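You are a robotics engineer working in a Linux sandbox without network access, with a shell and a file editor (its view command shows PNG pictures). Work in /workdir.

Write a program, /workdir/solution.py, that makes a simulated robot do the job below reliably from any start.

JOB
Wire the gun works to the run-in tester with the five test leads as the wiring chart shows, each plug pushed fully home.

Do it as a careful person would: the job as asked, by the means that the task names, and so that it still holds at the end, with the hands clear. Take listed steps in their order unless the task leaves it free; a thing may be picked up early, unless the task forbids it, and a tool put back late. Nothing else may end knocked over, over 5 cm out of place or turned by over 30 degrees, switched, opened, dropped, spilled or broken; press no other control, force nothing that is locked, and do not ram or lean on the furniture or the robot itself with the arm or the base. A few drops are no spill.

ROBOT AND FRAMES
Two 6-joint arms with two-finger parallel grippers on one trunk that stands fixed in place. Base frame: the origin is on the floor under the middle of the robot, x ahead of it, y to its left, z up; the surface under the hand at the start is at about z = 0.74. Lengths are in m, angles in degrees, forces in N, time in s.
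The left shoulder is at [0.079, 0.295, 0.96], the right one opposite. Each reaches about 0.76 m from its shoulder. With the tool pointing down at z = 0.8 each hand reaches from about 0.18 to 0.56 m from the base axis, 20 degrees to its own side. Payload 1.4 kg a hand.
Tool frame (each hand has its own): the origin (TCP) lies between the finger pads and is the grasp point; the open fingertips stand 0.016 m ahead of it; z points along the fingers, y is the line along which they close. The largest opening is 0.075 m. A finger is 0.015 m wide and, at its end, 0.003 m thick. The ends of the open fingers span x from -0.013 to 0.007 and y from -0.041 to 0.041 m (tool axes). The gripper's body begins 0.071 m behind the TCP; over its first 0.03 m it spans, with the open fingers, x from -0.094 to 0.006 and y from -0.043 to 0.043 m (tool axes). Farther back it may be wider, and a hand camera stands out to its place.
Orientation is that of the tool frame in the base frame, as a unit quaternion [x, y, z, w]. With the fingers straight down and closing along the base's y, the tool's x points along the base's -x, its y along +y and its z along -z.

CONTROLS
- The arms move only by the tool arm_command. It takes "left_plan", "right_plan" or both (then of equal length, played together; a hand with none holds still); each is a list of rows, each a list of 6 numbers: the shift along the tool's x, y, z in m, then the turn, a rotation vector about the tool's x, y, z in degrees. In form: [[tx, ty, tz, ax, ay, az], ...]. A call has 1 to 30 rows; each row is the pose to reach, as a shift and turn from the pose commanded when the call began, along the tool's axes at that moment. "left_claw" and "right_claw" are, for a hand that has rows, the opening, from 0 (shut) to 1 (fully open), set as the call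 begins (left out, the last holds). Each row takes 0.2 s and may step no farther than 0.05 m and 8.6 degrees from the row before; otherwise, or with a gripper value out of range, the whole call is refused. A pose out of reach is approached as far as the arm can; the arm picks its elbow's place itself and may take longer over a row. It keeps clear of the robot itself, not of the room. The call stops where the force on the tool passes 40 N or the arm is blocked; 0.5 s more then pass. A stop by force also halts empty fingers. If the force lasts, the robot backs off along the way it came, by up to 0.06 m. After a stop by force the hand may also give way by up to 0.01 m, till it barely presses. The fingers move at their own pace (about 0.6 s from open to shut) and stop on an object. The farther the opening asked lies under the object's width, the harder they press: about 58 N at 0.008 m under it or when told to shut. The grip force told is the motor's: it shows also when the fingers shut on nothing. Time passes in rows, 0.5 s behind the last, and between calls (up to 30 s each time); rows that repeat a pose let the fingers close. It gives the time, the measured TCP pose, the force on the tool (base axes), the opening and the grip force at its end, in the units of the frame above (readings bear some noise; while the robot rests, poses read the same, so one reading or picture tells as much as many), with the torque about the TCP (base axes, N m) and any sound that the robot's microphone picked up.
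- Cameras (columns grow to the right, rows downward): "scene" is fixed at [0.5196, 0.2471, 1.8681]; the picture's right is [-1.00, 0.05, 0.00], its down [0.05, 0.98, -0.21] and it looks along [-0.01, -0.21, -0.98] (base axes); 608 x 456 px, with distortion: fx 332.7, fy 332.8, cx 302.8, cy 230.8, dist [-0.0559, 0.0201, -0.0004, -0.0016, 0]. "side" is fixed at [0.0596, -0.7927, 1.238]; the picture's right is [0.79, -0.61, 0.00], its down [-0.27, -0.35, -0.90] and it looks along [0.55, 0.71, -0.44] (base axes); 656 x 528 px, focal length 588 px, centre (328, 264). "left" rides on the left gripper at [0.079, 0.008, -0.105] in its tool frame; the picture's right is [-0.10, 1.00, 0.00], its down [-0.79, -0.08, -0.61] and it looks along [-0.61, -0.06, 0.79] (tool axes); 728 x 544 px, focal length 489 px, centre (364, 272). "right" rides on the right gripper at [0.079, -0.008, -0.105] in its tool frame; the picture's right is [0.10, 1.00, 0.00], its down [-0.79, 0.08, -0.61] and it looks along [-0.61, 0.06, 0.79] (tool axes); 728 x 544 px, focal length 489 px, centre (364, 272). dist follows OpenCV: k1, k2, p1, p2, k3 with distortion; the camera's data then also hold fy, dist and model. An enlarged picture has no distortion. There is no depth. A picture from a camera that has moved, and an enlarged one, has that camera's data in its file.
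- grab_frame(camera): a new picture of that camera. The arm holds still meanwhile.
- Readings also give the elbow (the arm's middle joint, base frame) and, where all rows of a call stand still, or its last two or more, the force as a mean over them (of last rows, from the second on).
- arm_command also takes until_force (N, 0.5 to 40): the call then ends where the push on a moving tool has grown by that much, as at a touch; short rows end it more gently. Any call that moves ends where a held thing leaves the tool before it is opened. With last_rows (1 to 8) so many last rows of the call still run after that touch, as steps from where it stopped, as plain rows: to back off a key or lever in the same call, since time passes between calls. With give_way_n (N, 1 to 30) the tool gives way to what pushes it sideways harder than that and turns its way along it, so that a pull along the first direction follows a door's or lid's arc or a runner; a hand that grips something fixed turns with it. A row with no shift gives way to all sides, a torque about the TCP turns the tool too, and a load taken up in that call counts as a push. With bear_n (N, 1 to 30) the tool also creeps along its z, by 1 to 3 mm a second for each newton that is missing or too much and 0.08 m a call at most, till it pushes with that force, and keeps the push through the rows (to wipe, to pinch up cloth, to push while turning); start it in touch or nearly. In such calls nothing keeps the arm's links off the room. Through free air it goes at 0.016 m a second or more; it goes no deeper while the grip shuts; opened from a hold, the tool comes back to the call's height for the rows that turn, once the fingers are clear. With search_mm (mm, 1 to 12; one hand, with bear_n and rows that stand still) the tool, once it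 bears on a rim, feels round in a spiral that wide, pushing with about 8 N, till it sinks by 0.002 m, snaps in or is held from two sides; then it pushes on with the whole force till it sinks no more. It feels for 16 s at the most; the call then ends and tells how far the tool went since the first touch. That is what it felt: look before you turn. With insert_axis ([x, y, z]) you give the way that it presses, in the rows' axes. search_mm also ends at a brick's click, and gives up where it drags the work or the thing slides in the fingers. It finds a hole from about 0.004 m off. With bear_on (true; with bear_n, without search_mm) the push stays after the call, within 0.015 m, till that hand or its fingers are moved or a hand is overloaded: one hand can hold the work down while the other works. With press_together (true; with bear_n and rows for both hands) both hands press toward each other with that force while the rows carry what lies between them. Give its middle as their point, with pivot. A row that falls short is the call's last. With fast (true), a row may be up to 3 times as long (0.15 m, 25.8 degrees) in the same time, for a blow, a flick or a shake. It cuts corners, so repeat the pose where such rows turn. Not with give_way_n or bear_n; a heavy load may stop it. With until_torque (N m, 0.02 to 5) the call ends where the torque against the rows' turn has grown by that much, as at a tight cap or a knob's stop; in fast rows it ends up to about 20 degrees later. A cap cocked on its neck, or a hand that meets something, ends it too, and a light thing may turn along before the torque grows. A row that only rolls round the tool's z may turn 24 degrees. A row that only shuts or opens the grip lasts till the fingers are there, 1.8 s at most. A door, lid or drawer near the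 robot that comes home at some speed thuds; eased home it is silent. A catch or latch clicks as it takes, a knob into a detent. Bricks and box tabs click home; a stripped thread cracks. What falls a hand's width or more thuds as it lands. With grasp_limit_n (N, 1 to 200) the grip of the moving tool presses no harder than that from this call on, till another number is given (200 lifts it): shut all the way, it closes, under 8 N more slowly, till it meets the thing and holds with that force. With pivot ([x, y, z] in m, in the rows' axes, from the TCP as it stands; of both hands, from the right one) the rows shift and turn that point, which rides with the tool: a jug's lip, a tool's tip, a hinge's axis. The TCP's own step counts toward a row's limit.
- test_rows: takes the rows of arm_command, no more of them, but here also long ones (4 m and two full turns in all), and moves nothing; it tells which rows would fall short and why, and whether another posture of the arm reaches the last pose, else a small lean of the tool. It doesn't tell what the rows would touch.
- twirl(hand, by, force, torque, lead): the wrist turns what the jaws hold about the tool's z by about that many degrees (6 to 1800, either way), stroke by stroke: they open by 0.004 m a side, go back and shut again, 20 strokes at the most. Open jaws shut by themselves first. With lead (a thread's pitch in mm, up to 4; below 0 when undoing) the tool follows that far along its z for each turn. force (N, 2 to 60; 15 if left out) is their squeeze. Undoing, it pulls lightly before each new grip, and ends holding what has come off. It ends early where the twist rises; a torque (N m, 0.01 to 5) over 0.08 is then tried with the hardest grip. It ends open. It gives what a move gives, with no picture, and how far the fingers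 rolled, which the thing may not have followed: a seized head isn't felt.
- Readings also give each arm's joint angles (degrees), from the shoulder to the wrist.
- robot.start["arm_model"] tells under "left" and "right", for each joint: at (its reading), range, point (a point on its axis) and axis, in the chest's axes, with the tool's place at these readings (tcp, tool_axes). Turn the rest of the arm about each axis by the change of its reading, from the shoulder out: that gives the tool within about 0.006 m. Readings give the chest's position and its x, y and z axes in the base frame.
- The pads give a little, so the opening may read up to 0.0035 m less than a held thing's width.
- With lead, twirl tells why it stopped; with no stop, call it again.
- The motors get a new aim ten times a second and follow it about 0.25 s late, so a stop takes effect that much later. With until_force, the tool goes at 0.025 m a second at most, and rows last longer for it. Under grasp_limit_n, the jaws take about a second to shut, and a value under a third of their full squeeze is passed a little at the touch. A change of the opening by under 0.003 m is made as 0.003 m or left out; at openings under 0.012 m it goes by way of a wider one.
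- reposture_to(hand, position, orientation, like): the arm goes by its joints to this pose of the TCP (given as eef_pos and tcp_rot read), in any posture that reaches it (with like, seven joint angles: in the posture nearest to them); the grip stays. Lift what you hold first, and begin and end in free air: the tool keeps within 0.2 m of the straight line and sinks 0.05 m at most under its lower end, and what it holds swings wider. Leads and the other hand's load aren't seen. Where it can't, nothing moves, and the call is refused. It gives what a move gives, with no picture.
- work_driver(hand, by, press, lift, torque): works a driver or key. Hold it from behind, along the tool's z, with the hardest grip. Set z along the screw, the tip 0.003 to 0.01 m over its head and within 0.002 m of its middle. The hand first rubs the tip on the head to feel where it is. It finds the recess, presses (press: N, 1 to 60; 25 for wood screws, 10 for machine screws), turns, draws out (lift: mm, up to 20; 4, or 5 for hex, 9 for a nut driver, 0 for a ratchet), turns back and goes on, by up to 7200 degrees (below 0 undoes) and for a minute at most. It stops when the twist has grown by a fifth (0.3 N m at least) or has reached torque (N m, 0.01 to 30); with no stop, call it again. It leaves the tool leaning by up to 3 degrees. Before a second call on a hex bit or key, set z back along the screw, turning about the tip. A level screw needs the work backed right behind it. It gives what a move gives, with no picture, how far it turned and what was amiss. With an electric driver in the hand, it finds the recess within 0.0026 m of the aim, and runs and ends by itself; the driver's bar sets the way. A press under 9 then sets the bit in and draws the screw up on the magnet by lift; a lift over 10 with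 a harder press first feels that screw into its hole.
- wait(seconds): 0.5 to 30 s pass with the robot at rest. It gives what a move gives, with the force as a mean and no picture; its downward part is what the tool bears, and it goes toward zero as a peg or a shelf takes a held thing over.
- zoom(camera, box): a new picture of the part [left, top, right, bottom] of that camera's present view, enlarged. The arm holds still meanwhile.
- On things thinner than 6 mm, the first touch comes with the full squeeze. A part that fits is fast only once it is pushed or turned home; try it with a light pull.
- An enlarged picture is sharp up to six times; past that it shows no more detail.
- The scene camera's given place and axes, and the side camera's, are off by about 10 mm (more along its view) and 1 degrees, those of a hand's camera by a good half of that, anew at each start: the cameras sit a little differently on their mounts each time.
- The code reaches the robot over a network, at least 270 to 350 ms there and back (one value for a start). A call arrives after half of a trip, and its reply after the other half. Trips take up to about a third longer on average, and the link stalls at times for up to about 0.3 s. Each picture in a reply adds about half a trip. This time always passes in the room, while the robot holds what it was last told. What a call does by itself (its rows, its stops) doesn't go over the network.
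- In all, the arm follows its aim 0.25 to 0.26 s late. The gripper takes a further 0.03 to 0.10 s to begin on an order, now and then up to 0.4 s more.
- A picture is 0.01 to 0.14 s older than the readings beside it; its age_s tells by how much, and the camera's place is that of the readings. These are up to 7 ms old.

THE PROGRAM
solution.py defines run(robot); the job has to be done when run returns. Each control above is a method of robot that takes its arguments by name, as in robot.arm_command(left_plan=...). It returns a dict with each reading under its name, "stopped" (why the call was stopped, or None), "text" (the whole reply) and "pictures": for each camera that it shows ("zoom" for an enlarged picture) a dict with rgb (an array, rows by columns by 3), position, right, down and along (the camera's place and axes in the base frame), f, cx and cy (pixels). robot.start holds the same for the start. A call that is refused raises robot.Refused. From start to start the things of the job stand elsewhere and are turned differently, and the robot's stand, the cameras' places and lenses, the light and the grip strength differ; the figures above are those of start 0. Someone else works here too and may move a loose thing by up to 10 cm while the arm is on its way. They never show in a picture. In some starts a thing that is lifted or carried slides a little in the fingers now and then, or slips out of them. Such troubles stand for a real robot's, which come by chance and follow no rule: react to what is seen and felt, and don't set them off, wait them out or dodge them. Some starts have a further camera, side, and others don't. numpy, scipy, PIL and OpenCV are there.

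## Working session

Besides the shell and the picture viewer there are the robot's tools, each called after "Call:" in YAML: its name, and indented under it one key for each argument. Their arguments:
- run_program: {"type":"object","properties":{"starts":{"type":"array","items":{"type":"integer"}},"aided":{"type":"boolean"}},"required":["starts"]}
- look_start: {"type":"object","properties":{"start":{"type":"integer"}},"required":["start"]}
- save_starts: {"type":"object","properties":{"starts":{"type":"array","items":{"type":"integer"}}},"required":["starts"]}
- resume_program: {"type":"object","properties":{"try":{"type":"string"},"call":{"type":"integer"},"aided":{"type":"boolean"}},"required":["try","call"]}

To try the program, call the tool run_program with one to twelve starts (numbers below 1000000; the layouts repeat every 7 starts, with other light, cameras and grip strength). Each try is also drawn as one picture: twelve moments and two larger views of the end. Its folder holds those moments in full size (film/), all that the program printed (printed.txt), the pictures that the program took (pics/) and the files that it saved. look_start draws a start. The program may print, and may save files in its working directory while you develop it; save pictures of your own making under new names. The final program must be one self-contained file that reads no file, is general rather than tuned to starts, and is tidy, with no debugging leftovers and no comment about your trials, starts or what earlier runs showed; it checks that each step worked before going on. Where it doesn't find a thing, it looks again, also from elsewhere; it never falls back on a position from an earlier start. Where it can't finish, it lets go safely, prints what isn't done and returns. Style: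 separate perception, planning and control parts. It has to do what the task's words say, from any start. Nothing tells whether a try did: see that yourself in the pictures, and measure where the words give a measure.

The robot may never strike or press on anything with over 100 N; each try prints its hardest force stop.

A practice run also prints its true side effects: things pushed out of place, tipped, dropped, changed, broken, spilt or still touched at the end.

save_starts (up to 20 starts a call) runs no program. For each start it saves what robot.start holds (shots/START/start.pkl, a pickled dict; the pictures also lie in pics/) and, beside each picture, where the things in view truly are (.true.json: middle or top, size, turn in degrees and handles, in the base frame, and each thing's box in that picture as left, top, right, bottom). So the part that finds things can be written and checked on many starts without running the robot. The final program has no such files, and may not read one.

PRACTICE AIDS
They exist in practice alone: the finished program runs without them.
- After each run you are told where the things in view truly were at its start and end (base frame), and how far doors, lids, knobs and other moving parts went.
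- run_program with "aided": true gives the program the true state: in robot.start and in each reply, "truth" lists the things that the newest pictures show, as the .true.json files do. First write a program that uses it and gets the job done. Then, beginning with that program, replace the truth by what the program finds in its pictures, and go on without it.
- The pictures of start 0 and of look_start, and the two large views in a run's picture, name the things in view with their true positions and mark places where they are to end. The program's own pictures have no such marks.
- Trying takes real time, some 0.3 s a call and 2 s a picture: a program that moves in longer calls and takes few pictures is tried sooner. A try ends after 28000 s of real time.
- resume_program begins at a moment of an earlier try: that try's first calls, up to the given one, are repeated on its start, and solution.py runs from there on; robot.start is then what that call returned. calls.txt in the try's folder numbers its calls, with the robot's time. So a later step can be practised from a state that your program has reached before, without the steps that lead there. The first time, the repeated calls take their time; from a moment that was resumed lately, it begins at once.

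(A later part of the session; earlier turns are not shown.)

```bash
cd /workdir; cat src/c_plugs.py src/d_calib.py src/e_bench.py
```

```text
# =============================================================================
# Perception: leads and plugs
# A plug's frame: origin in the middle of the body's front face, x along the pin.
# =============================================================================

LEAD_COLOURS = {            # hue, hue tolerance, least saturation
    "brown": (20.0, 8.0, 0.28),
    "blue": (-136.0, 9.0, 0.40),
    "green": (132.0, 16.0, 0.26),
    "red": (1.5, 8.0, 0.38),
    "yellow": (44.0, 11.0, 0.38),
}
LEAD_LENGTH = 0.53
PLUG_RADIUS = 0.007
PIN_LENGTH = 0.014
BODY_LENGTH = 0.0332
PLUG_MIDDLE = -0.014 * X
OUTLINE_POINTS = 90


def tube(sections, squareness):
    """Vertices of a body along x, from (x, half width) sections."""
    angles = (np.arange(24) + 0.5) * np.pi / 12
    ring = np.c_[0 * angles, np.cos(angles), np.sin(angles)]
    ring /= ((np.abs(ring) ** squareness).sum(1) ** (1 / squareness))[:, None]
    return np.concatenate([x * X + half_width * ring for x, half_width in sections])


PLUG_BODY = tube([(0.0, 0.00613), (-0.0012, 0.00715), (-0.0289, 0.00715), (-BODY_LENGTH, 0.0049)], 3.7)
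PLUG_TAIL = tube([(-BODY_LENGTH, 0.0027), (-0.047, 0.0017)], 2.0)


def lead_mask(view, colour):
    """Where the picture has a lead's colour."""
    centre, tolerance, least = LEAD_COLOURS[colour]
    hue, saturation, value = view.hsv.transpose(2, 0, 1)
    return (np.abs(wrap(hue - centre)) < tolerance) & (saturation > least) & (value > 0.11)


def plug_outline(view, plug):
    """Points of the body on its outline in the picture, with the outward normals there."""
    pixels = view.project(PLUG_BODY, plug)
    corners = cv2.convexHull(pixels.astype(np.float32), returnPoints=False).ravel()
    following = np.roll(corners, -1)
    sides = pixels[following] - pixels[corners]
    ends = np.cumsum(np.linalg.norm(sides, axis=1))
    places = (np.arange(OUTLINE_POINTS) + 0.5) * ends[-1] / OUTLINE_POINTS
    side = np.searchsorted(ends, places)
    left = ((ends[side] - places) / np.linalg.norm(sides[side], axis=1))[:, None]
    points = PLUG_BODY[corners[side]] * left + PLUG_BODY[following[side]] * (1 - left)
    return points, unit(sides[side][:, ::-1] * [1, -1])


def plug_evidence(view, colour):
    """1 where the picture has the lead's colour, 0 where it may be covered, -1 elsewhere."""
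    others = np.any([lead_mask(view, other) for other in LEAD_COLOURS if other != colour], axis=0)
    return np.float32(np.where(others | (view.hidden > 0), 0, np.where(lead_mask(view, colour), 1, -1)))


def plug_match(view, evidence, plug):
    """How well a plug at this pose explains the evidence, 1 at best."""
    body, tail = view.project(PLUG_BODY, plug), view.project(PLUG_TAIL, plug)
    margin = 0.0035 * view.scale(plug[:3, 3])
    both = np.r_[body, tail]
    low = np.maximum(np.floor(both.min(0) - margin), 0).astype(int)
    high = np.maximum(np.ceil(both.max(0) + margin), 0).astype(int)
    patch = evidence[low[1]:high[1], low[0]:high[0]]
    if not patch.size:
        return 0.0
    inside = np.zeros(patch.shape, np.uint8)
    paint_hull(inside, body - low)
    paint_hull(inside, tail - low)
    around = (cv2.distanceTransform(1 - inside, cv2.DIST_L2, 3) < margin) & (inside == 0)
    area = sum(cv2.contourArea(cv2.convexHull(np.float32(part))) for part in (body, tail))
    return (patch[inside > 0].sum() - 0.8 * (patch[around] > 0).sum()) / area


def plug_edges(view, colour, plug, reach):
    """Outline points paired with the edges of the lead's colour found within a reach of them."""
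    points, normals = plug_outline(view, plug)
    scale = view.scale(plug[:3, 3])
    steps = np.linspace(-reach, reach, 41) * scale
    pixels = view.project(points, plug)
    profiles = sample(view.tones, pixels[:, None] + steps[:, None] * normals[:, None])
    slopes = np.linalg.norm(np.nan_to_num(np.gradient(profiles, axis=1)), axis=2)
    rise = strongest_rise(np.cumsum(slopes, axis=1) - slopes / 2, steps)
    found = pixels + np.nan_to_num(rise)[:, None] * normals
    sides = found[:, None] + max(0.0005 * scale, 1.8) * np.array([[-1], [1]]) * normals[:, None]
    inside, outside = np.nan_to_num(sample(view.tones, sides)).transpose(1, 0, 2)
    hue, saturation, _ = cv2.cvtColor(inside[None] ** 2 / 255, cv2.COLOR_RGB2HSV)[0].T
    good = np.isfinite(rise) & (np.linalg.norm(inside - outside, axis=1) > 1.0)
    good &= (np.abs(wrap(hue - LEAD_COLOURS[colour][0])) < LEAD_COLOURS[colour][1] + 6) & (saturation > 0.15)
    good &= sample(np.float32(view.hidden), sides).max(1) < 0.5
    return points[good], found[good], normals[good], max(0.00015 * scale, 0.5)


def fit_plug(views, colour, guess, doubt, reaches=(0.003, 0.0018, 0.001)):
    """The pose that lays the plug's outline on the views, and the share of it that agrees."""
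    change = np.zeros(6)
    for reach in reaches:
        plug = guess @ small_pose(change)
        edges = [plug_edges(view, colour, plug, reach) for view in views]

        def misses(values):
            moved = guess @ small_pose(values)
            return np.concatenate([((view.project(points, moved) - found) * normals).sum(1) / error
                                   for view, (points, found, normals, error) in zip(views, edges)])

        if sum(len(points) for points, *_ in edges) < 8:
            return guess, 0.0
        change = robust_fit(misses, change, np.array(doubt), 1.5)
    return guess @ small_pose(change), (np.abs(misses(change)) < 2.0).sum() / (OUTLINE_POINTS * len(views))


def plug_gap(view, colour, socket):
    """How far a plug stands out from a socket; None where the view shows no plug there."""
    evidence, fits = plug_evidence(view, colour), []
    for roll in range(-45, 45, 15):
        plugs = [rolled(socket @ pose(-gap * X), roll) for gap in np.arange(0, 0.012, 0.002)]
        rough = max(plugs, key=lambda plug: plug_match(view, evidence, plug))
        fits.append(fit_plug([view], colour, rough, (0.003, 0.0003, 0.0003, 0.2, 0.02, 0.02)))
    plug, share = max(fits, key=lambda fit: fit[1])
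    note("gap", 0, round(share, 2), round(plug_match(view, evidence, plug), 2), pose_error(inverse(socket) @ plug, np.eye(4)))
    return -(inverse(socket) @ plug)[0, 3] if share > 0.3 and plug_match(view, evidence, plug) > 0.2 else None


def find_plugs(view, colour, places):
    """The plugs of one lead that lie on a level grid of places in this view, as (match, pose)."""
    evidence = plug_evidence(view, colour)
    top_view = np.nan_to_num(sample(np.maximum(evidence, 0), view.project(places)))
    top_view *= np.linalg.norm(places - view.camera[:3, 3], axis=-1) < 0.55
    blobs = cv2.GaussianBlur(top_view, (0, 0), 2.5) - cv2.GaussianBlur(top_view, (0, 0), 9)
    peaks = np.argwhere((blobs == ndimage.maximum_filter(blobs, 11)) & (blobs > 0.28))
    plugs = []
    for row, column in sorted(peaks, key=lambda peak: -blobs[tuple(peak)])[:5]:
        def lying(yaw, slide):
            return pose(places[row, column], yawed(yaw)) @ pose(slide * X - PLUG_MIDDLE)

        def match(plug):
            return plug_match(view, evidence, plug)

        axis = max(range(0, 360, 12), key=lambda yaw: match(lying(yaw, 0.0)))
        for yaw in (axis, axis + 180):
            rough = max((lying(yaw, slide) for slide in np.arange(-0.009, 0.01, 0.003)), key=match)
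            plug, _ = fit_plug([view], colour, rough, (0.005, 0.005, 0.0001, 0.002, 0.002, 0.2))
            plugs.append((match(plug), plug))
    return plugs


def distinct_plugs(plugs, least_match):
    """The best match at each place, best first."""
    distinct = []
    for match, plug in sorted(plugs, key=lambda fit: -fit[0]):
        middle = apply(plug, PLUG_MIDDLE)
        if match > least_match and all(np.linalg.norm(middle - apply(other, PLUG_MIDDLE)) > 0.014
                                       for _, other in distinct):
            distinct.append((match, plug))
    return distinct


def lead_stretch(points, near, height):
    """Where points of a lead form a single strand near a place, a pose that grips take it by."""
    nearest = points[np.argmin(np.linalg.norm(points - near, axis=1))]
    strand = points[np.linalg.norm(points - nearest, axis=1) < 0.018]
    if len(strand) < 12 or np.linalg.norm(nearest - near) > 0.02:
        return None
    spreads, axes = np.linalg.eigh(np.cov(strand.T))
    if spreads[0] > 0.0022 ** 2 or spreads[1] < 0.008 ** 2:
        return None
    return pose([*strand.mean(0), height + PLUG_RADIUS - 0.002], yawed(yaw_of(axes[:, 1]))) @ pose(-PLUG_MIDDLE)

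# =============================================================================
# Perception: where the hands and their cameras truly are
# =============================================================================

HANDS = ("left", "right")
FULL_OPENING = 0.075
JOINT_STIFFNESS = np.array([80.0, 75.0, 65.0, 10.5, 10.0, 9.0])         # N m per radian
FINGERTIP = np.array([0.0065, 0.0015, 0.014])       # its far corner, with the fingers shut


def reported_camera(picture):
    axes = np.c_[picture["right"], picture["down"], picture["along"]]
    return pose(picture["position"], Rotation.from_matrix(axes).as_matrix())


class HandModel:
    """The difference between an arm's readings and the truth: joint offsets, sag, camera mount."""

    SAG = np.radians([0.035, 0.035, 0.09, 0.5, 0.4, 0.2])       # per N m of load
    PLAY = np.radians([0.1, 0.0, 0.0, 0.15, 0.12, 0.05])
    DOUBT = np.r_[np.radians([0.4, 0.4, 0.4, 1.2, 1.2, 1.2]),
                  np.radians([0.001, 0.02, 0.04, 0.25, 0.25, 0.2]),
                  0.006, 0.006, 0.008, np.radians([0.6, 0.6, 0.6])]

    def __init__(self, kinematics, nominal_mount):
        self.kinematics = kinematics
        self.nominal_mount = nominal_mount
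        self.values = np.zeros(len(self.DOUBT))

    @property
    def mount(self):
        return self.nominal_mount @ small_pose(self.values[12:])

    def correction(self, joints, swing=0.0):
        """Takes a read pose to the true one, given the way that the first joint last turned."""
        tool, axes, points = self.kinematics.chain(joints)
        weights = [((points[1] + points[2]) / 2, 13, 2), ((points[2] + points[3]) / 2, 10, 3),
                   (points[3], 4, 3), (points[4], 4, 4), (apply(tool, [-0.035, 0, -0.11]), 8, 6)]
        torque = np.zeros(6)
        for centre, newtons, carriers in weights:
            lever = (centre - points)[:carriers]
            torque[:carriers] += newtons * (axes[:carriers, 1] * lever[:, 0] - axes[:carriers, 0] * lever[:, 1])
        slack = np.r_[-swing, np.tanh(torque[1:] / 0.1)]
        change = self.values[:6] + (self.SAG + self.values[6:12]) * torque + self.PLAY * slack
        return self.kinematics.chain(joints + np.degrees(change))[0] @ inverse(tool)

    def camera(self, shot):
        """The true pose of the camera for a shot."""
        read = reported_camera(shot.picture)
        return self.correction(shot.joints, shot.swing) @ read @ small_pose(self.values[12:])


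class Shot:
    """A hand camera's picture with the arm's state at that time."""

    def __init__(self, arm, picture):
        self.picture, self.hand, self.gap = picture, arm.hand, arm.gap
        self.joints, self.swing = arm.joints, arm.swing


def calibrate(models, panels, sightings, fingertips):
    """Adjusts both hand models and both panels' poses to all that the cameras saw of them."""
    kinds, size = list(panels), len(HandModel.DOUBT)
    doubt = np.r_[np.tile(HandModel.DOUBT, 2), np.tile([0.05, 0.05, 0.05, 0.2], len(kinds))]
    upright = {kind: level(panel) for kind, panel in panels.items()}

    def adopt(values):
        for i, hand in enumerate(HANDS):
            models[hand].values = values[i * size:(i + 1) * size]
        for kind, (x, y, z, yaw) in zip(kinds, values[2 * size:].reshape(-1, 4)):
            panels[kind] = upright[kind] @ small_pose([x, y, z, 0, 0, yaw])

    def misses(values):
        adopt(values)
        result = [pose_error(models[shot.hand].camera(shot) @ seen, panels[kind])
                  / np.repeat([0.0005, np.radians(0.17)], 3) for shot, kind, seen in sightings]
        for shot, pixels in fingertips:
            corners = (FINGERTIP + shot.gap / 2 * Y) * [[1, -1, 1], [1, 1, 1]]
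            view = View(dict(shot.picture, rgb=np.zeros(3)), models[shot.hand].mount, 1.0)
            result.append((view.project(corners) - pixels).ravel() / 1.0)
        return np.concatenate(result)

    values = np.r_[models["left"].values, models["right"].values, np.zeros(4 * len(kinds))]
    for tolerance in (30.0, 5.0, 2.0):
        values = robust_fit(misses, values, doubt, tolerance, rounds=2)
    return np.median(np.abs(misses(values)))


# =============================================================================
# Perception: the bench and what is on it
# =============================================================================

CELL = 0.002
PLACES = np.stack(np.meshgrid(np.arange(0.14, 0.8, CELL), np.arange(-0.72, 0.72, CELL), indexing="ij"), -1)
UNSEEN, BARE, OTHER = -3, -2, -1        # a cell holds one of these, or the number of a lead
PANEL_BOXES = {"tester": [((0.0, -0.119, -SOCKET_HEIGHT), (0.100, 0.119, 0.035))],
               "gun works": [((0.0, -0.119, -SOCKET_HEIGHT), (0.030, 0.119, 0.035)),
                             ((0.03, -0.119, -SOCKET_HEIGHT), (0.120, 0.119, 0.050))]}
CHART_BOX = ((0.15, -0.27, -SOCKET_HEIGHT), (0.36, 0.27, 0.31))         # from between the panels
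ROBOT_BOX = ((-0.3, -0.36, 0.0), (0.132, 0.36, 1.0))
STRAND_STEP = 0.005
SEATED_PLUG_BOX = ((-0.05, -0.008, -0.008), (0.0, 0.008, 0.008))


class Bench:
    """The fixtures, the plugs that are home, and what the latest views show of the loose leads."""

    def __init__(self, panels, wiring):
        self.panels, self.wiring = panels, wiring
        self.height = np.mean([panel[2, 3] for panel in panels.values()]) - SOCKET_HEIGHT
        self.seated = set()
        self.top, self.floor = np.zeros((2, *PLACES.shape[:2]), np.uint8)
        self.forget()

    def forget(self):
        """Drops the views, once a lead may have moved."""
        self.cells = np.full(PLACES.shape[:2], UNSEEN)
        self.views, self.found, self.scanned = [], {}, set()

    def socket(self, colour, kind):
        return self.panels[kind] @ pose(SOCKET_OFFSETS[self.wiring[colour][kind]] * Y)

    def open_ends(self, colour):
        return [kind for kind in self.panels if (colour, kind) not in self.seated]

    def anchors(self, colour):
        """Where the lead comes out of its seated plugs, on the map."""
        return [apply(self.socket(*end), -0.05 * X)[:2] for end in self.seated if end[0] == colour]

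    def obstacles(self):
        """Boxes, as (frame, low, high), round all that stands fast on the bench."""
        between = pose(np.mean([panel[:3, 3] for panel in self.panels.values()], axis=0),
                       self.panels["tester"][:3, :3])
        return ([(panel, *box) for kind, panel in self.panels.items() for box in PANEL_BOXES[kind]]
                + [(self.socket(*end), *SEATED_PLUG_BOX) for end in self.seated] + [(between, *CHART_BOX)])

    def clearance(self, points):
        """How far points lie from the fixtures and from the robot's body."""
        return np.min([box_distance(points, *box) for box in [*self.obstacles(), (np.eye(4), *ROBOT_BOX)]], axis=0)

    def places(self, rise):
        return np.dstack([PLACES, np.full(PLACES.shape[:2], self.height + rise)])

    def screen(self, view):
        """Hides the fixtures in a view, so that their paint is not taken for a lead."""
        for frame, low, high in self.obstacles():
            view.hide(lattice(box_corners(np.subtract(low, 0.002), np.add(high, 0.002)), (8, 8, 8)), frame)
        return view

    def absorb(self, view):
        """Enters a view in the map."""
        self.views.append(self.screen(view))
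        _, saturation, value = view.hsv.transpose(2, 0, 1)
        shown = np.where((saturation < 0.2) & (value > 0.17), BARE, OTHER)
        for number, colour in enumerate(LEAD_COLOURS):
            shown[lead_mask(view, colour)] = number
        shown[view.hidden > 0] = UNSEEN
        places = self.places(0.002)
        pixels = np.float32(np.clip(view.project(places) - 0.5, -10, 10000))
        cells = cv2.remap(np.int16(shown), pixels[..., 0], pixels[..., 1], cv2.INTER_NEAREST,
                          borderMode=cv2.BORDER_CONSTANT, borderValue=UNSEEN)
        seen = (cells != UNSEEN) & (unit(view.camera[:3, 3] - places)[..., 2] > 0.5)
        self.cells[seen] = cells[seen]

    def outline_top(self):
        """Widens the bench top to take in all large bare patches, less the strips of floor at its edges."""
        plain = cv2.morphologyEx(np.uint8(self.cells == BARE), cv2.MORPH_OPEN, np.ones((15, 15)))
        _, parts, stats, _ = cv2.connectedComponentsWithStats(plain)
        wide = (parts > 0) & (stats[parts, cv2.CC_STAT_AREA] * CELL ** 2 > 0.008)
        wide &= cv2.blur(np.float32(wide), (121, 1), borderType=cv2.BORDER_CONSTANT) > 0.45
        if wide.any():
            cv2.fillConvexPoly(self.top, cv2.convexHull(cv2.findNonZero(wide | self.top)), 1)
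        covered = np.uint8((self.cells > BARE) & (self.room_to_edge() < 0.04))
        for strip in (np.ones((5, 41)), np.ones((41, 5))):
            self.floor |= cv2.morphologyEx(covered, cv2.MORPH_OPEN, strip, borderValue=0)
        self.floor[wide] = 0
        self.top[self.floor > 0] = 0

    @staticmethod
    def at(chart, points):
        """A map's values at points."""
        index = np.rint((np.asarray(points)[..., :2] - PLACES[0, 0]) / CELL).astype(int)
        return chart[tuple(np.moveaxis(np.clip(index, 0, np.array(chart.shape) - 1), -1, 0))]

    def room_to_edge(self):
        return CELL * cv2.distanceTransform(np.pad(self.top, 1), cv2.DIST_L2, 5)[1:-1, 1:-1]

    def lead(self, colour):
        """The cells that a lead lies on."""
        return (self.cells == list(LEAD_COLOURS).index(colour)) & (self.room_to_edge() > 0.008)

    def leads(self, besides=None):
        return np.any([self.lead(colour) for colour in LEAD_COLOURS if colour != besides], axis=0)

    def room_to_leads(self, besides=None):
        """Each cell's distance from the leads and from what is unknown."""
        taken = cv2.medianBlur(np.uint8(self.cells == UNSEEN), 5) | self.leads(besides) | (self.top == 0)
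        return CELL * cv2.distanceTransform(np.uint8(taken == 0), cv2.DIST_L2, 5)

    def loose_plugs(self, colour, least_match=0.55):
        """The lead's plugs that the views show lying on the bench, as (match, pose), best first."""
        for number, view in enumerate(self.views):
            if (number, colour) not in self.found:
                self.found[number, colour] = find_plugs(view, colour, self.places(PLUG_RADIUS))
        to_edge = self.room_to_edge()
        plugs = [fit for number in range(len(self.views)) for fit in self.found[number, colour]
                 if self.at(to_edge, apply(fit[1], PLUG_MIDDLE)) > 0.003]
        return distinct_plugs(plugs, least_match)[:len(self.open_ends(colour))]

    def crowding(self, colour, plug):
        """The share of the fingers' room beside a plug that other leads and its twin take up."""
        beside = apply(plug, lattice(box_corners((-0.03, -0.017, 0), (-0.004, 0.017, 0)), (14, 18, 1)))
        taken = self.at(self.leads(colour), beside)
        for _, twin in self.loose_plugs(colour):
            if twin is not plug:
                taken |= box_distance(beside, twin, (-BODY_LENGTH, 0, -0.01), (0, 0, 0.01)) < PLUG_RADIUS
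        return taken.mean()

    def way_along(self, colour, start):
        """For each cell of a lead, the least length of lead that can lie between it and a point."""
        own = self.lead(colour)
        straight = np.linalg.norm(PLACES - start, axis=-1)
        band = cv2.dilate(np.uint8(own), np.ones((7, 7)))
        reached = np.uint8(own & (straight < straight[own].min() + CELL))
        way = np.zeros(own.shape)
        for step in range(round(LEAD_LENGTH / CELL)):
            kernel = cv2.getStructuringElement(cv2.MORPH_CROSS if step % 2 else cv2.MORPH_RECT, (3, 3))
            grown = cv2.dilate(reached, kernel) & band
            way[grown > reached] = straight[own].min() + step * CELL
            reached = grown
        return np.maximum(way, straight)

    def strand(self, colour, plug):
        """Points along the lead from a loose plug's tail on, as far as it can be followed."""
        near = cv2.GaussianBlur(np.float32(self.lead(colour)), (0, 0), 1.0)
        heading, bends = yaw_of(-plug[:, 0]), np.arange(-30, 31, 5)
        points = list(apply(plug, np.outer(np.arange(-0.04 + STRAND_STEP, -0.041, -STRAND_STEP), X))[:, :2])
        while len(points) * STRAND_STEP < LEAD_LENGTH / 2:
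            ways = np.array([yawed(heading + bend)[:2, 0] for bend in bends])
            cover = self.at(near, points[-1] + np.arange(0.002, 0.024, 0.002)[:, None, None] * ways).mean(0)
            best = np.argmax(cover - 0.002 * np.abs(bends))
            if cover[best] < 0.08:
                break
            points.append(points[-1] + STRAND_STEP * ways[best])
            heading += bends[best]
        return np.array(points)

    def runs_onto_fixture(self, colour, plug):
        """Whether the lead, followed from a plug, passes out of sight at one of the fixtures."""
        points = self.strand(colour, plug)
        beyond = np.r_[points[-1] + 0.03 * unit(points[-1] - points[-2]), self.height + SOCKET_HEIGHT]
        return len(points) * STRAND_STEP < 0.15 and any(
            box_distance(beyond, panel, *box) < 0.022 for kind, panel in self.panels.items() for box in PANEL_BOXES[kind])

    def free_stretches(self, colour, plug):
        """Places where the fingers can pinch a lead, as poses like a plug's.

        Each comes with the length of lead from there to the loose end, the shortest first.
        """
        own = self.lead(colour)
        if own.sum() < 30:
            return []
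        beyond = np.full(own.shape, LEAD_LENGTH / 2)
        free = own & (self.room_to_leads(colour) > 0.014)
        for anchor in self.anchors(colour):
            beyond = np.maximum(LEAD_LENGTH - 0.05 - self.way_along(colour, anchor), 0.05)
        for anchor in chain(*map(self.anchors, self.wiring)):
            free &= np.linalg.norm(PLACES - anchor, axis=-1) > 0.065
        for _, other in self.loose_plugs(colour):
            free &= np.linalg.norm(PLACES - apply(other, PLUG_MIDDLE)[:2], axis=-1) > 0.035
            for number, point in enumerate([] if plug is None else self.strand(colour, other)):
                length = 0.035 + number * STRAND_STEP
                beyond[np.linalg.norm(PLACES - point, axis=-1) < 0.006] = length if other is plug else LEAD_LENGTH - length
        free &= beyond < 0.36
        stretches = []
        for point, length in sorted(zip(PLACES[free], beyond[free]), key=lambda place: place[1]):
            stretch = lead_stretch(PLACES[own], point, self.height)
            if stretch is not None and all(np.linalg.norm(stretch[:3, 3] - other[:3, 3]) > 0.015
                                           for other, _ in stretches):
                stretches.append((stretch, length))
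        return stretches
```

```bash
cd /workdir; cat src/g_plan.py src/i_survey.py src/f_chart.py
```

```text
# =============================================================================
# Planning
# A plug goes into its socket held from behind. One that lies the wrong way for
# that is first taken from its pin's end and dragged round.
# =============================================================================

GRASP_OPENING = 0.028
HOVER = 0.055
HARDEST_PUSH = 25.0
HAND_POINTS = np.concatenate(gripper_parts(GRASP_OPENING))
DRAG_RISE = 0.025
DRAG_RUN_IN = 0.14
TRAIL = 0.12                # the way over which a dragged lead swings in behind its plug
CROWDED = 0.03              # the share of the fingers' room that other leads may take up
OUTER_CORNER = np.array([0.30, 0.53])
LEAD_REACH = 0.40           # how far from a seated end the other one may be taken


class Grip:
    """A way to hold a lying plug; `tool` is the tool's pose in the plug's frame."""

    def __init__(self, reverse, tilt):
        self.reverse, self.tilt = reverse, tilt
        sine, cosine = np.sin(np.radians(tilt)), np.cos(np.radians(tilt))
        behind = 0.015 + (-0.008 if reverse else 0.022) * sine
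        above = 0.015 * cosine + 0.006 * sine - PLUG_RADIUS + 0.002
        self.swing = 115.0 - 0.58 * tilt        # how far the hand can face away from its arm's bearing
        self.tool = pose([-behind, 0, above], tool_rotation(180 * reverse, tilt))


PLUGGING_GRIP = Grip(False, 33)
DRAGGING_GRIPS = [Grip(reverse, tilt) for tilt in (3, 12, 22, -8, 33) for reverse in (True, False)]


def can_take(bench, arm, plug, grip, margin=0.008):
    """Whether the hand can come down on a plug without touching the fixtures."""
    tools = [shifted(level(plug) @ grip.tool, rise * Z) for rise in (0.0, HOVER / 2, HOVER)]
    return (all(arm.kinematics.reaches(tool, 600 * margin) for tool in tools[::2])
            and bench.clearance(np.concatenate([apply(tool, HAND_POINTS) for tool in tools])).min() > margin)


def plugging_pose(arm, socket):
    """The plug's pose in a socket, rolled as suits the arm best, and the joints' room there."""
    def room(plug):
        joints = arm.kinematics.solve(plug @ PLUGGING_GRIP.tool)
        if joints is None:
            return -90.0
        jacobian = arm.kinematics.jacobian(joints, inverse(PLUGGING_GRIP.tool)[:3, 3])
        aim = joints + np.degrees(jacobian[:3].T @ plug[:3, 0] * HARDEST_PUSH / JOINT_STIFFNESS)
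        return min(arm.kinematics.room(joints), arm.kinematics.room(aim) + 5.0)

    rolls = sorted(range(-40, 41, 5), key=abs)
    plugs = [rolled(socket, roll) for roll in rolls]
    rooms = [room(plug) for plug in plugs]
    best = int(np.argmax(np.minimum(rooms, 15.0) - 0.1 * np.abs(rolls)))
    return plugs[best], rooms[best]


def able_arms(arms, socket):
    """The arms that can push a plug into a socket, the one with more room first."""
    rooms = {arm: plugging_pose(arm, socket)[1] for arm in arms}
    return [arm for arm in sorted(arms, key=rooms.get, reverse=True) if rooms[arm] > 4.0]


def plan_plugging(bench, colour, plugs, takers):
    """An arm and a plug that it can take from behind as it lies, or None."""
    for plug in sorted(plugs, key=lambda plug: bench.crowding(colour, plug)):
        for arm in takers:
            if bench.crowding(colour, plug) < CROWDED and all(
                    can_take(bench, arm, plug @ pose(rotation=yawed(off)), PLUGGING_GRIP, 0.006) for off in (-4, 4)):
                return arm, plug
    return None


def trailing(heading, way):
    """The heading that a plug has once it has been dragged along a straight way."""
    off = np.radians(wrap(heading - yaw_of(way.T)))
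    left = 2 * np.arctan(np.tan(off / 2) * np.exp(-np.linalg.norm(way, axis=-1) / TRAIL))
    return heading + np.degrees(left - off)


def drag_poses(arm, grip, plug, corners):
    """The held plug's poses along a path, turned after its lead as far as the wrist allows.

    The last pose is turned on toward the arm's bearing, as the plug will spring back a little.
    """
    place, heading = plug[:2, 3], yaw_of(plug[:, 0])
    facing = 180 * grip.reverse
    heading = facing + arm.kinematics.bearing(place) + wrap(heading - facing - arm.kinematics.bearing(place))
    poses = []
    for number, corner in enumerate(corners, 1):
        count = int(np.linalg.norm(corner - place) / 0.07) + 1
        way = (corner - place) / count
        for steps_left in reversed(range(count)):
            place, heading = place + way, trailing(heading, way)
            bearing = arm.kinematics.bearing(place)
            if number == len(corners) and not steps_left:
                heading += np.clip(wrap(bearing - heading), -25, 25)
            held = np.clip(heading, facing + bearing - grip.swing, facing + bearing + grip.swing)
            poses.append(pose([*place, plug[2, 3] + DRAG_RISE], yawed(held)))
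    return poses


def rate_drags(bench, colour, plug, goal, within, taker):
    """Two-legged paths that leave a plug where that arm can take it from behind, best first."""
    x, y, angle = (values.ravel() for values in np.meshgrid(
        np.arange(0.27, 0.56, 0.02), np.arange(-0.56, 0.57, 0.02), np.radians(np.arange(0, 360, 15))))
    ends = np.c_[x, y]
    turns = ends - DRAG_RUN_IN * np.c_[np.cos(angle), np.sin(angle)]
    headings = trailing(trailing(yaw_of(plug[:, 0]), turns - plug[:2, 3]), ends - turns)
    margin = PLUGGING_GRIP.swing - np.abs(wrap(headings - taker.kinematics.bearing(ends)))
    axes = np.c_[np.cos(np.radians(headings)), np.sin(np.radians(headings))]
    to_leads, to_edge = bench.room_to_leads(), bench.room_to_edge()
    room = np.min([bench.at(to_leads, ends + along * axes) for along in (0.01, -0.015, -0.04)], axis=0)
    good = (margin > 15) & (bench.at(to_edge, ends) > 0.06) & (bench.at(to_edge, turns) > 0.02)
    good &= (room > 0.012) & (np.linalg.norm(ends - taker.kinematics.points[0, :2], axis=1) < 0.52)
    to_goal = np.linalg.norm(ends - goal[:2], axis=1)
    good &= to_goal < within
    to_fixtures = bench.clearance(bench.places(0.035))
    for along, aside in product((0.03, -0.03, -0.09, -0.14), (-0.047, 0.047)):
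        good &= bench.at(to_fixtures, ends + along * axes + aside * axes[:, ::-1] * [-1, 1]) > 0.015
    for anchor in bench.anchors(colour):
        good &= np.linalg.norm(np.stack([ends, turns]) - anchor, axis=-1).max(0) < LEAD_REACH
    crossed = bench.at(to_leads, np.linspace(plug[:2, 3], ends, 20)[3:]) < 0.015
    cost = (np.linalg.norm(turns - plug[:2, 3], axis=1) + 0.7 * to_goal
            - 0.005 * np.minimum(margin, 45) - 5.0 * np.minimum(room, 0.045) + 0.4 * crossed.mean(0)
            + 0.001 * np.abs(wrap(headings - np.degrees(angle))))
    return [(cost[i], turns[i], ends[i], headings[i]) for i in np.flatnonzero(good)[np.argsort(cost[good])]]


def possible_holds(bench, arms, plug):
    return [(arm, grip) for arm in arms
            for grip in [grip for grip in DRAGGING_GRIPS if can_take(bench, arm, plug, grip)][:2]]


def drag_along(bench, holds, plug, corners):
    """The drag along these corners as (arm, plug, grip, poses), if one of the holds can make it."""
    for arm, grip in holds:
        poses = drag_poses(arm, grip, plug, corners)
        points = np.concatenate([apply(held @ grip.tool, HAND_POINTS) for held in poses])
        if (bench.clearance(points).min() > 0.012 and can_take(bench, arm, shifted(poses[-1], -DRAG_RISE * Z), grip, 0.005)
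                and all(arm.kinematics.reaches(held @ grip.tool, 3.0) for held in poses)):
            return arm, plug, grip, poses
    return None


def plan_drag(bench, colour, plugs, arms, takers, goal, within=np.inf):
    """The best drag that leaves one of the plugs near a goal and ready for one of the takers, or None."""
    plans = []
    for plug in plugs:
        holds = possible_holds(bench, arms, plug)
        for taker in takers if holds else []:
            for cost, corner, end, heading in rate_drags(bench, colour, plug, goal, within, taker)[:300]:
                serves = all(can_take(bench, taker, pose([*end, plug[2, 3]], yawed(heading + off)),
                                      PLUGGING_GRIP) for off in (-8, 8))
                plan = drag_along(bench, holds, plug, (corner, end)) if serves else None
                if plan is not None:
                    plans.append((cost + 2.0 * bench.crowding(colour, plug), plan))
                    break
    return min(plans, key=lambda rated: rated[0])[1] if plans else None


def plan_pull(bench, colour, plug, stretches, arms):
    """A drag by the lead itself, which draws an awkward or hidden plug into the open; or None."""
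    x, y = np.meshgrid(np.arange(0.26, 0.56, 0.02), np.arange(-0.56, 0.57, 0.02))
    ends = np.c_[x.ravel(), y.ravel()]
    ends = ends[bench.at(bench.room_to_edge(), ends) > 0.04]
    to_leads = bench.room_to_leads(colour)
    for stretch, beyond in stretches[:40]:
        holds = possible_holds(bench, arms, stretch)
        stuck = (stretch if plug is None else plug)[:2, 3]
        drawn = np.linalg.norm(ends - stuck, axis=1) - (0.0 if plug is None else beyond)
        landing = np.c_[ends + beyond * unit(stuck - ends), np.full(len(ends), stretch[2, 3])]
        worth = (np.minimum(drawn, 0.1) + np.minimum(bench.clearance(landing), 0.1)
                 + 2.0 * np.minimum(bench.at(to_leads, landing), 0.04)
                 - 0.1 * np.linalg.norm(ends - stretch[:2, 3], axis=1))
        worth[drawn < 0.04] = -np.inf
        for anchor in bench.anchors(colour):
            worth[np.linalg.norm(ends - anchor, axis=1) > LEAD_REACH + 0.04 - beyond] = -np.inf
        for i in np.argsort(-worth)[:100] if holds else []:
            plan = drag_along(bench, holds, stretch, [ends[i]]) if worth[i] > -np.inf else None
            if plan is not None:
                return plan
    return None


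def stuck_plugs(bench, colour, plugs, arms):
    """The plugs that lie too close to a fixture or to other leads to be taken."""
    return [plug for plug in plugs if bench.crowding(colour, plug) > CROWDED or not possible_holds(bench, arms, plug)]


def plan_drawing_out(bench, colour, plugs, arms):
    """A drag to the outer corner of the bench, which draws a lead away from the fixtures; or None."""
    plugs = sorted(plugs, key=lambda plug: -abs(plug[1, 3]))
    for plug in plugs:
        corner = OUTER_CORNER * [1, np.sign(plugs[0][1, 3])]
        if np.linalg.norm(plug[:2, 3] - corner) > 0.16:
            if plan := plan_drag(bench, colour, [plug], arms, arms, corner, 0.1):
                return plan
    return None


def plan_unplugging(bench, colour, socket, arms):
    """An arm to pull a plug out, and a place to lay it on the side where the rest of its lead is; or None."""
    rest = PLACES[bench.lead(colour)]
    side = np.sign(np.sum(rest[:, 1] - socket[1, 3])) or 1.0
    to_leads = bench.room_to_leads()
    for y, x, arm in product(np.arange(OUTER_CORNER[1], 0, -0.04), (0.30, 0.35, 0.40), able_arms(arms, socket)):
        place = pose([x, side * y, bench.height + PLUG_RADIUS], yawed(side * 70))
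        if bench.at(to_leads, apply(place, PLUG_MIDDLE)) > 0.025 and can_take(bench, arm, place, PLUGGING_GRIP):
            return arm, place
    return None


def first_end(bench, colour):
    """The panel to plug into next: while both are open, the one nearer to the lead."""
    middle = PLACES[bench.lead(colour)].mean(0) if bench.lead(colour).any() else np.zeros(2)
    return min(bench.open_ends(colour), key=lambda kind: np.linalg.norm(bench.socket(colour, kind)[:2, 3] - middle))


def choose_lead(bench, colours):
    """Of these leads, the one whose plugs lie nearest the way of all the others."""
    front = np.mean([panel[:3, 3] for panel in bench.panels.values()], axis=0) - 0.3 * X

    def rank(colour):
        plugs = [plug for _, plug in bench.loose_plugs(colour)]
        missing = len(bench.open_ends(colour)) - len(plugs)
        return missing + sum(np.linalg.norm(plug[:3, 3] - front) + bench.crowding(colour, plug)
                             for plug in plugs) / max(len(plugs), 1)

    return min(colours, key=rank)

# =============================================================================
# Control: getting to know the bench
# =============================================================================

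OWN_PANEL = {"left": "tester", "right": "gun works"}
OWN_VIEWS = ((0, 25, 0, 0.22), (0, 5, 0, 0.25), (50, 20, 0, 0.26), (50, 35, -20, 0.26), (0, 38, -20, 0.25),
             (-30, 30, 25, 0.27), (-65, 35, 0, 0.30), (-55, 15, 0, 0.27))
ACROSS_VIEWS = ((-45, 25, -5, 0.29), (-25, 30, -15, 0.26), (0, 30, -35, 0.25), (15, 10, -30, 0.27))
CHART_MIDDLE = np.array([0.24, 0.03, 0.125])        # from between the panels
CHART_VIEWS = ((-5, 0.46, 0, 0), (-5, 0.46, 0, -0.05), (-5, 0.46, 0, 0.05), (-20, 0.42, 0.04, 0),
               (0, 0.40, -0.05, -0.03), (-10, 0.36, 0.05, 0.03))       # heading, distance, aside, rise


class Unfinished(Exception):
    """A step that cannot be carried through."""


def park(arm):
    arm.travel(pose([0.27, arm.side * 0.46, 0.95], tool_rotation(0)))


def discover_panel(arm, kind):
    for x, y in ((0.40, 0.13), (0.33, 0.13), (0.40, 0.0), (0.40, 0.26), (0.40, -0.1), (0.30, 0.0)):
        arm.move(pose([x, arm.side * y, 0.93], tool_rotation(0, 25)), opening=FULL_OPENING)
        shot = arm.shoot()
        arm.balance = colour_balance(shot.picture["rgb"])
        panel = locate_panel(arm.view(shot), kind)
        if panel is not None:
            return level(panel)
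    raise Unfinished(f"the {kind} was not found")


def tour_panels(arm, panels):
    """Pictures of both panels from many postures, with the panels as the camera saw them."""
    shots, sightings = [], []
    for kind in sorted(panels, key=lambda kind: kind != OWN_PANEL[arm.hand]):
        for heading, tilt, lean, distance in OWN_VIEWS if kind == OWN_PANEL[arm.hand] else ACROSS_VIEWS:
            rotation = panels[kind][:3, :3] @ tool_rotation(arm.side * heading, tilt, arm.side * lean)
            target = arm.viewpoint(panels[kind][:3, 3], rotation, distance, row=130)
            if arm.path([target], 0.22):
                arm.move(target)
                shots.append((arm.shoot(), kind))
    arm.balance = np.median([colour_balance(shot.picture["rgb"]) for shot, _ in shots], axis=0)
    for shot, kind in shots:
        view = arm.view(shot)
        panel = sight_panel(view, kind, panels[kind])
        if panel is not None:
            sightings.append((shot, kind, inverse(view.camera) @ panel))
    fingers = np.percentile([shot.picture["rgb"] for shot, _ in shots], 85, axis=0)
    fingertips = find_fingertips(View(dict(shots[0][0].picture, rgb=fingers), np.eye(4), 1.0))
    if len(sightings) < 5 or fingertips is None:
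        raise Unfinished(f"the {arm.hand} camera could not be set against the panels")
    return sightings, (shots[0][0], fingertips)


def survey(arms):
    """Finds both panels and their labels, and learns from them how each arm's readings are off."""
    panels, sightings, fingertips = {}, [], []
    park(arms["left"])
    for hand in ("right", "left"):
        panels[OWN_PANEL[hand]] = discover_panel(arms[hand], OWN_PANEL[hand])
        if hand == "right":
            park(arms[hand])
    for hand in HANDS:
        seen, tips = tour_panels(arms[hand], panels)
        sightings += seen
        fingertips.append(tips)
        park(arms[hand])
    calibrate({hand: arm.model for hand, arm in arms.items()}, panels, sightings, fingertips)
    views = [(kind, arms[shot.hand].view(shot), seen) for shot, kind, seen in sightings]
    return panels, {kind: read_labels([(view, view.camera @ seen) for shown, view, seen in views if shown == kind])
                    for kind in panels}


def read_chart(arms, panels, labels):
    """Looks at the chart from one place after another until it is clear which lead goes where."""
    middle = np.mean([panel[:3, 3] for panel in panels.values()], axis=0) + CHART_MIDDLE
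    readings = []
    for arm in arms.values():
        for heading, distance, aside, rise in CHART_VIEWS:
            target = arm.viewpoint(middle + [0, aside, rise], tool_rotation(arm.side * heading, 58), distance, 125)
            if arm.path([target], 0.22):
                arm.move(target, opening=FULL_OPENING)
                readings.append(read_rows(arm.look()))
                if wiring := match_names(readings, labels):
                    park(arm)
                    return wiring
        park(arm)
    raise Unfinished("the wiring chart could not be read")


SCAN_POSES = ((0.26, 0.42, 0.94, 0, -10, 0.075), (0.37, 0.48, 0.97, 0, 0, 0.0),     # x, y, z, heading,
              (0.45, 0.40, 0.96, 0, 8, 0.075), (0.38, 0.16, 0.97, 0, 0, 0.0),       # tilt, opening
              (0.28, 0.10, 0.94, 0, -10, 0.075))
SEARCH_POSES = ((0.40, 0.03, 0.89, -15, 12, 0.075), (0.41, 0.19, 0.89, 15, 12, 0.075),
                (0.50, 0.30, 0.92, -40, 0, 0.075), (0.33, 0.30, 0.90, -60, -10, 0.075))


def scan(arm, bench, poses):
    """Looks over the arm's half of the bench from these poses."""
    for x, y, z, heading, tilt, opening in poses:
        target = pose([x, arm.side * y, z], tool_rotation(arm.side * heading, tilt))
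        if arm.kinematics.reaches(target):
            arm.travel(target, opening=opening)
            bench.absorb(arm.look())
    if poses is SCAN_POSES:
        bench.outline_top()
    bench.scanned.add((arm.hand, poses))


# =============================================================================
# Perception: the wiring chart
# Each row has a socket's name, two bars in a lead's colour, and a socket's name.
# The names are compared, as pictures, with the labels on the panels.
# =============================================================================

NAME_SPANS = {"tester": (-2.71, -1.41), "gun works": (1.52, 2.83)}      # with the bars' middles at -1 and 1
NAME_HALF_HEIGHT = 0.3      # in rows
PATCH_SHAPE = (52, 200)
WORD_SIZE = (96, 20)


def word_picture(patch):
    """The print on a light patch, cut out and normalised; None where part of it is missing."""
    ink = np.clip(1 - patch / np.percentile(patch, 85), 0, 1)
    if np.isnan(patch).any() or np.percentile(ink, 97) < 0.15:
        return None
    dark = ink > 0.55 * np.percentile(ink, 97)
    rows, columns = np.flatnonzero(dark.mean(1) > 0.08), np.flatnonzero(dark.mean(0) > 0.05)
    if len(rows) < 10 or len(columns) < 10:
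        return None
    word = cv2.resize(ink[rows[0]:rows[-1] + 1, columns[0]:columns[-1] + 1], WORD_SIZE, interpolation=cv2.INTER_AREA)
    word = cv2.GaussianBlur(word, (0, 0), 1.2)
    return unit((word - word.mean()).ravel())


def read_labels(sightings):
    """Pictures of a panel's five labels, from (view, the panel's pose in it) pairs."""
    y, z = np.meshgrid(np.linspace(0.95, -0.95, PATCH_SHAPE[1]) * LABEL_HALF_WIDTH,
                       np.linspace(0.85, -0.85, PATCH_SHAPE[0]) * LABEL_HALF_HEIGHT + LABEL_RISE)
    labels = []
    for offset in SOCKET_OFFSETS:
        grid = np.stack([0 * y, y + offset, z], -1)
        patches = [sample(view.rgb.mean(2), view.project(grid, panel)) for view, panel in sightings]
        patches = [patch / np.percentile(patch, 85) for patch in patches if not np.isnan(patch).any()]
        label = word_picture(np.median(patches, axis=0)) if patches else None
        labels.append(np.zeros(np.prod(WORD_SIZE)) if label is None else label)
    return np.array(labels)


def find_bars(view, colour):
    """The middles of a colour's two bars in the picture, the tester's first; None unless both show."""
    paper = np.float32((view.hsv[..., 1] < 0.26) & (view.hsv[..., 2] > 0.2) & (view.hidden == 0))
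    solid = cv2.morphologyEx(np.uint8(lead_mask(view, colour)), cv2.MORPH_OPEN, np.ones((3, 3)))
    bars = []
    for outline in cv2.findContours(solid, cv2.RETR_EXTERNAL, cv2.CHAIN_APPROX_NONE)[0]:
        middle, sides, angle = cv2.minAreaRect(outline)
        along, across = yawed(angle + 90 * (sides[1] > sides[0]))[:2, :2].T
        beside = (middle + np.outer(np.linspace(-0.4, 0.4, 9), max(sides) * along)[:, None]
                  + np.outer([-1, 1], (min(sides) / 2 + 4) * across))
        if max(sides) > max(15, 2.5 * min(sides)) and np.nan_to_num(sample(paper, beside)).mean() > 0.8:
            bars.append((np.add(middle, 0.5), max(sides), along))
    pairs = [(first, second) for first, length, along in bars for second, other, _ in bars
             if first[0] > second[0] and 0.65 < length / other < 1.55
             and 0.9 < np.linalg.norm(first - second) / (length + other) < 2.2
             and abs(unit(first - second) @ along) > 0.98]
    return pairs[0] if len(pairs) == 1 else None


def read_rows(view):
    """Pictures of the names that a view of the chart shows whole, by (colour, panel)."""
    bars = {colour: pair for colour in LEAD_COLOURS if (pair := find_bars(view, colour))}
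    ordered = sorted(bars, key=lambda colour: -np.mean(bars[colour], axis=0)[1])
    for colours in filter(lambda colours: len(colours) > 3, (ordered, ordered[1:], ordered[:-1])):
        seen = np.array([bars[colour] for colour in colours])
        drawn = np.dstack(np.meshgrid([-1.0, 1.0], np.arange(len(colours))))
        sheet = cv2.findHomography(drawn.reshape(-1, 2), seen.reshape(-1, 2))[0]
        if sheet is not None and np.abs(cv2.perspectiveTransform(drawn, sheet) - seen).max() < 1.0:
            break
    else:
        return {}
    grey, names = np.where(view.hidden > 0, np.nan, view.rgb.mean(2)), {}
    for colour, kind in product(ordered, NAME_SPANS):
        row = ordered.index(colour) - ordered.index(colours[0])
        grid = np.dstack(np.meshgrid(np.linspace(*NAME_SPANS[kind], PATCH_SHAPE[1]),
                                     np.linspace(-1, 1, PATCH_SHAPE[0]) * NAME_HALF_HEIGHT + row))
        names[colour, kind] = word_picture(sample(grey, cv2.perspectiveTransform(grid, sheet)))
    return {end: name for end, name in names.items() if name is not None}


def match_names(readings, labels):
    """For each lead and panel the socket's number, or None while the readings leave a doubt.

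    Each socket takes one plug, so one unclear name on a panel follows from the other four.
    """
    wiring = {colour: {} for colour in LEAD_COLOURS}
    for kind, pictures in labels.items():
        likeness = np.array([np.max([pictures @ names[colour, kind] for names in readings if (colour, kind) in names]
                                    or [np.zeros(len(pictures))], axis=0) for colour in LEAD_COLOURS])
        rows, numbers = linear_sum_assignment(likeness, maximize=True)
        clear = likeness[rows, numbers] > np.maximum(np.sort(likeness, axis=1)[:, -2] + 0.15, 0.7)
        note("names", kind, likeness[rows, numbers].round(2))
        if clear.sum() < len(clear) - 1:
            return None
        for colour, number in zip(LEAD_COLOURS, numbers):
            wiring[colour][kind] = int(number)
    return wiring
```

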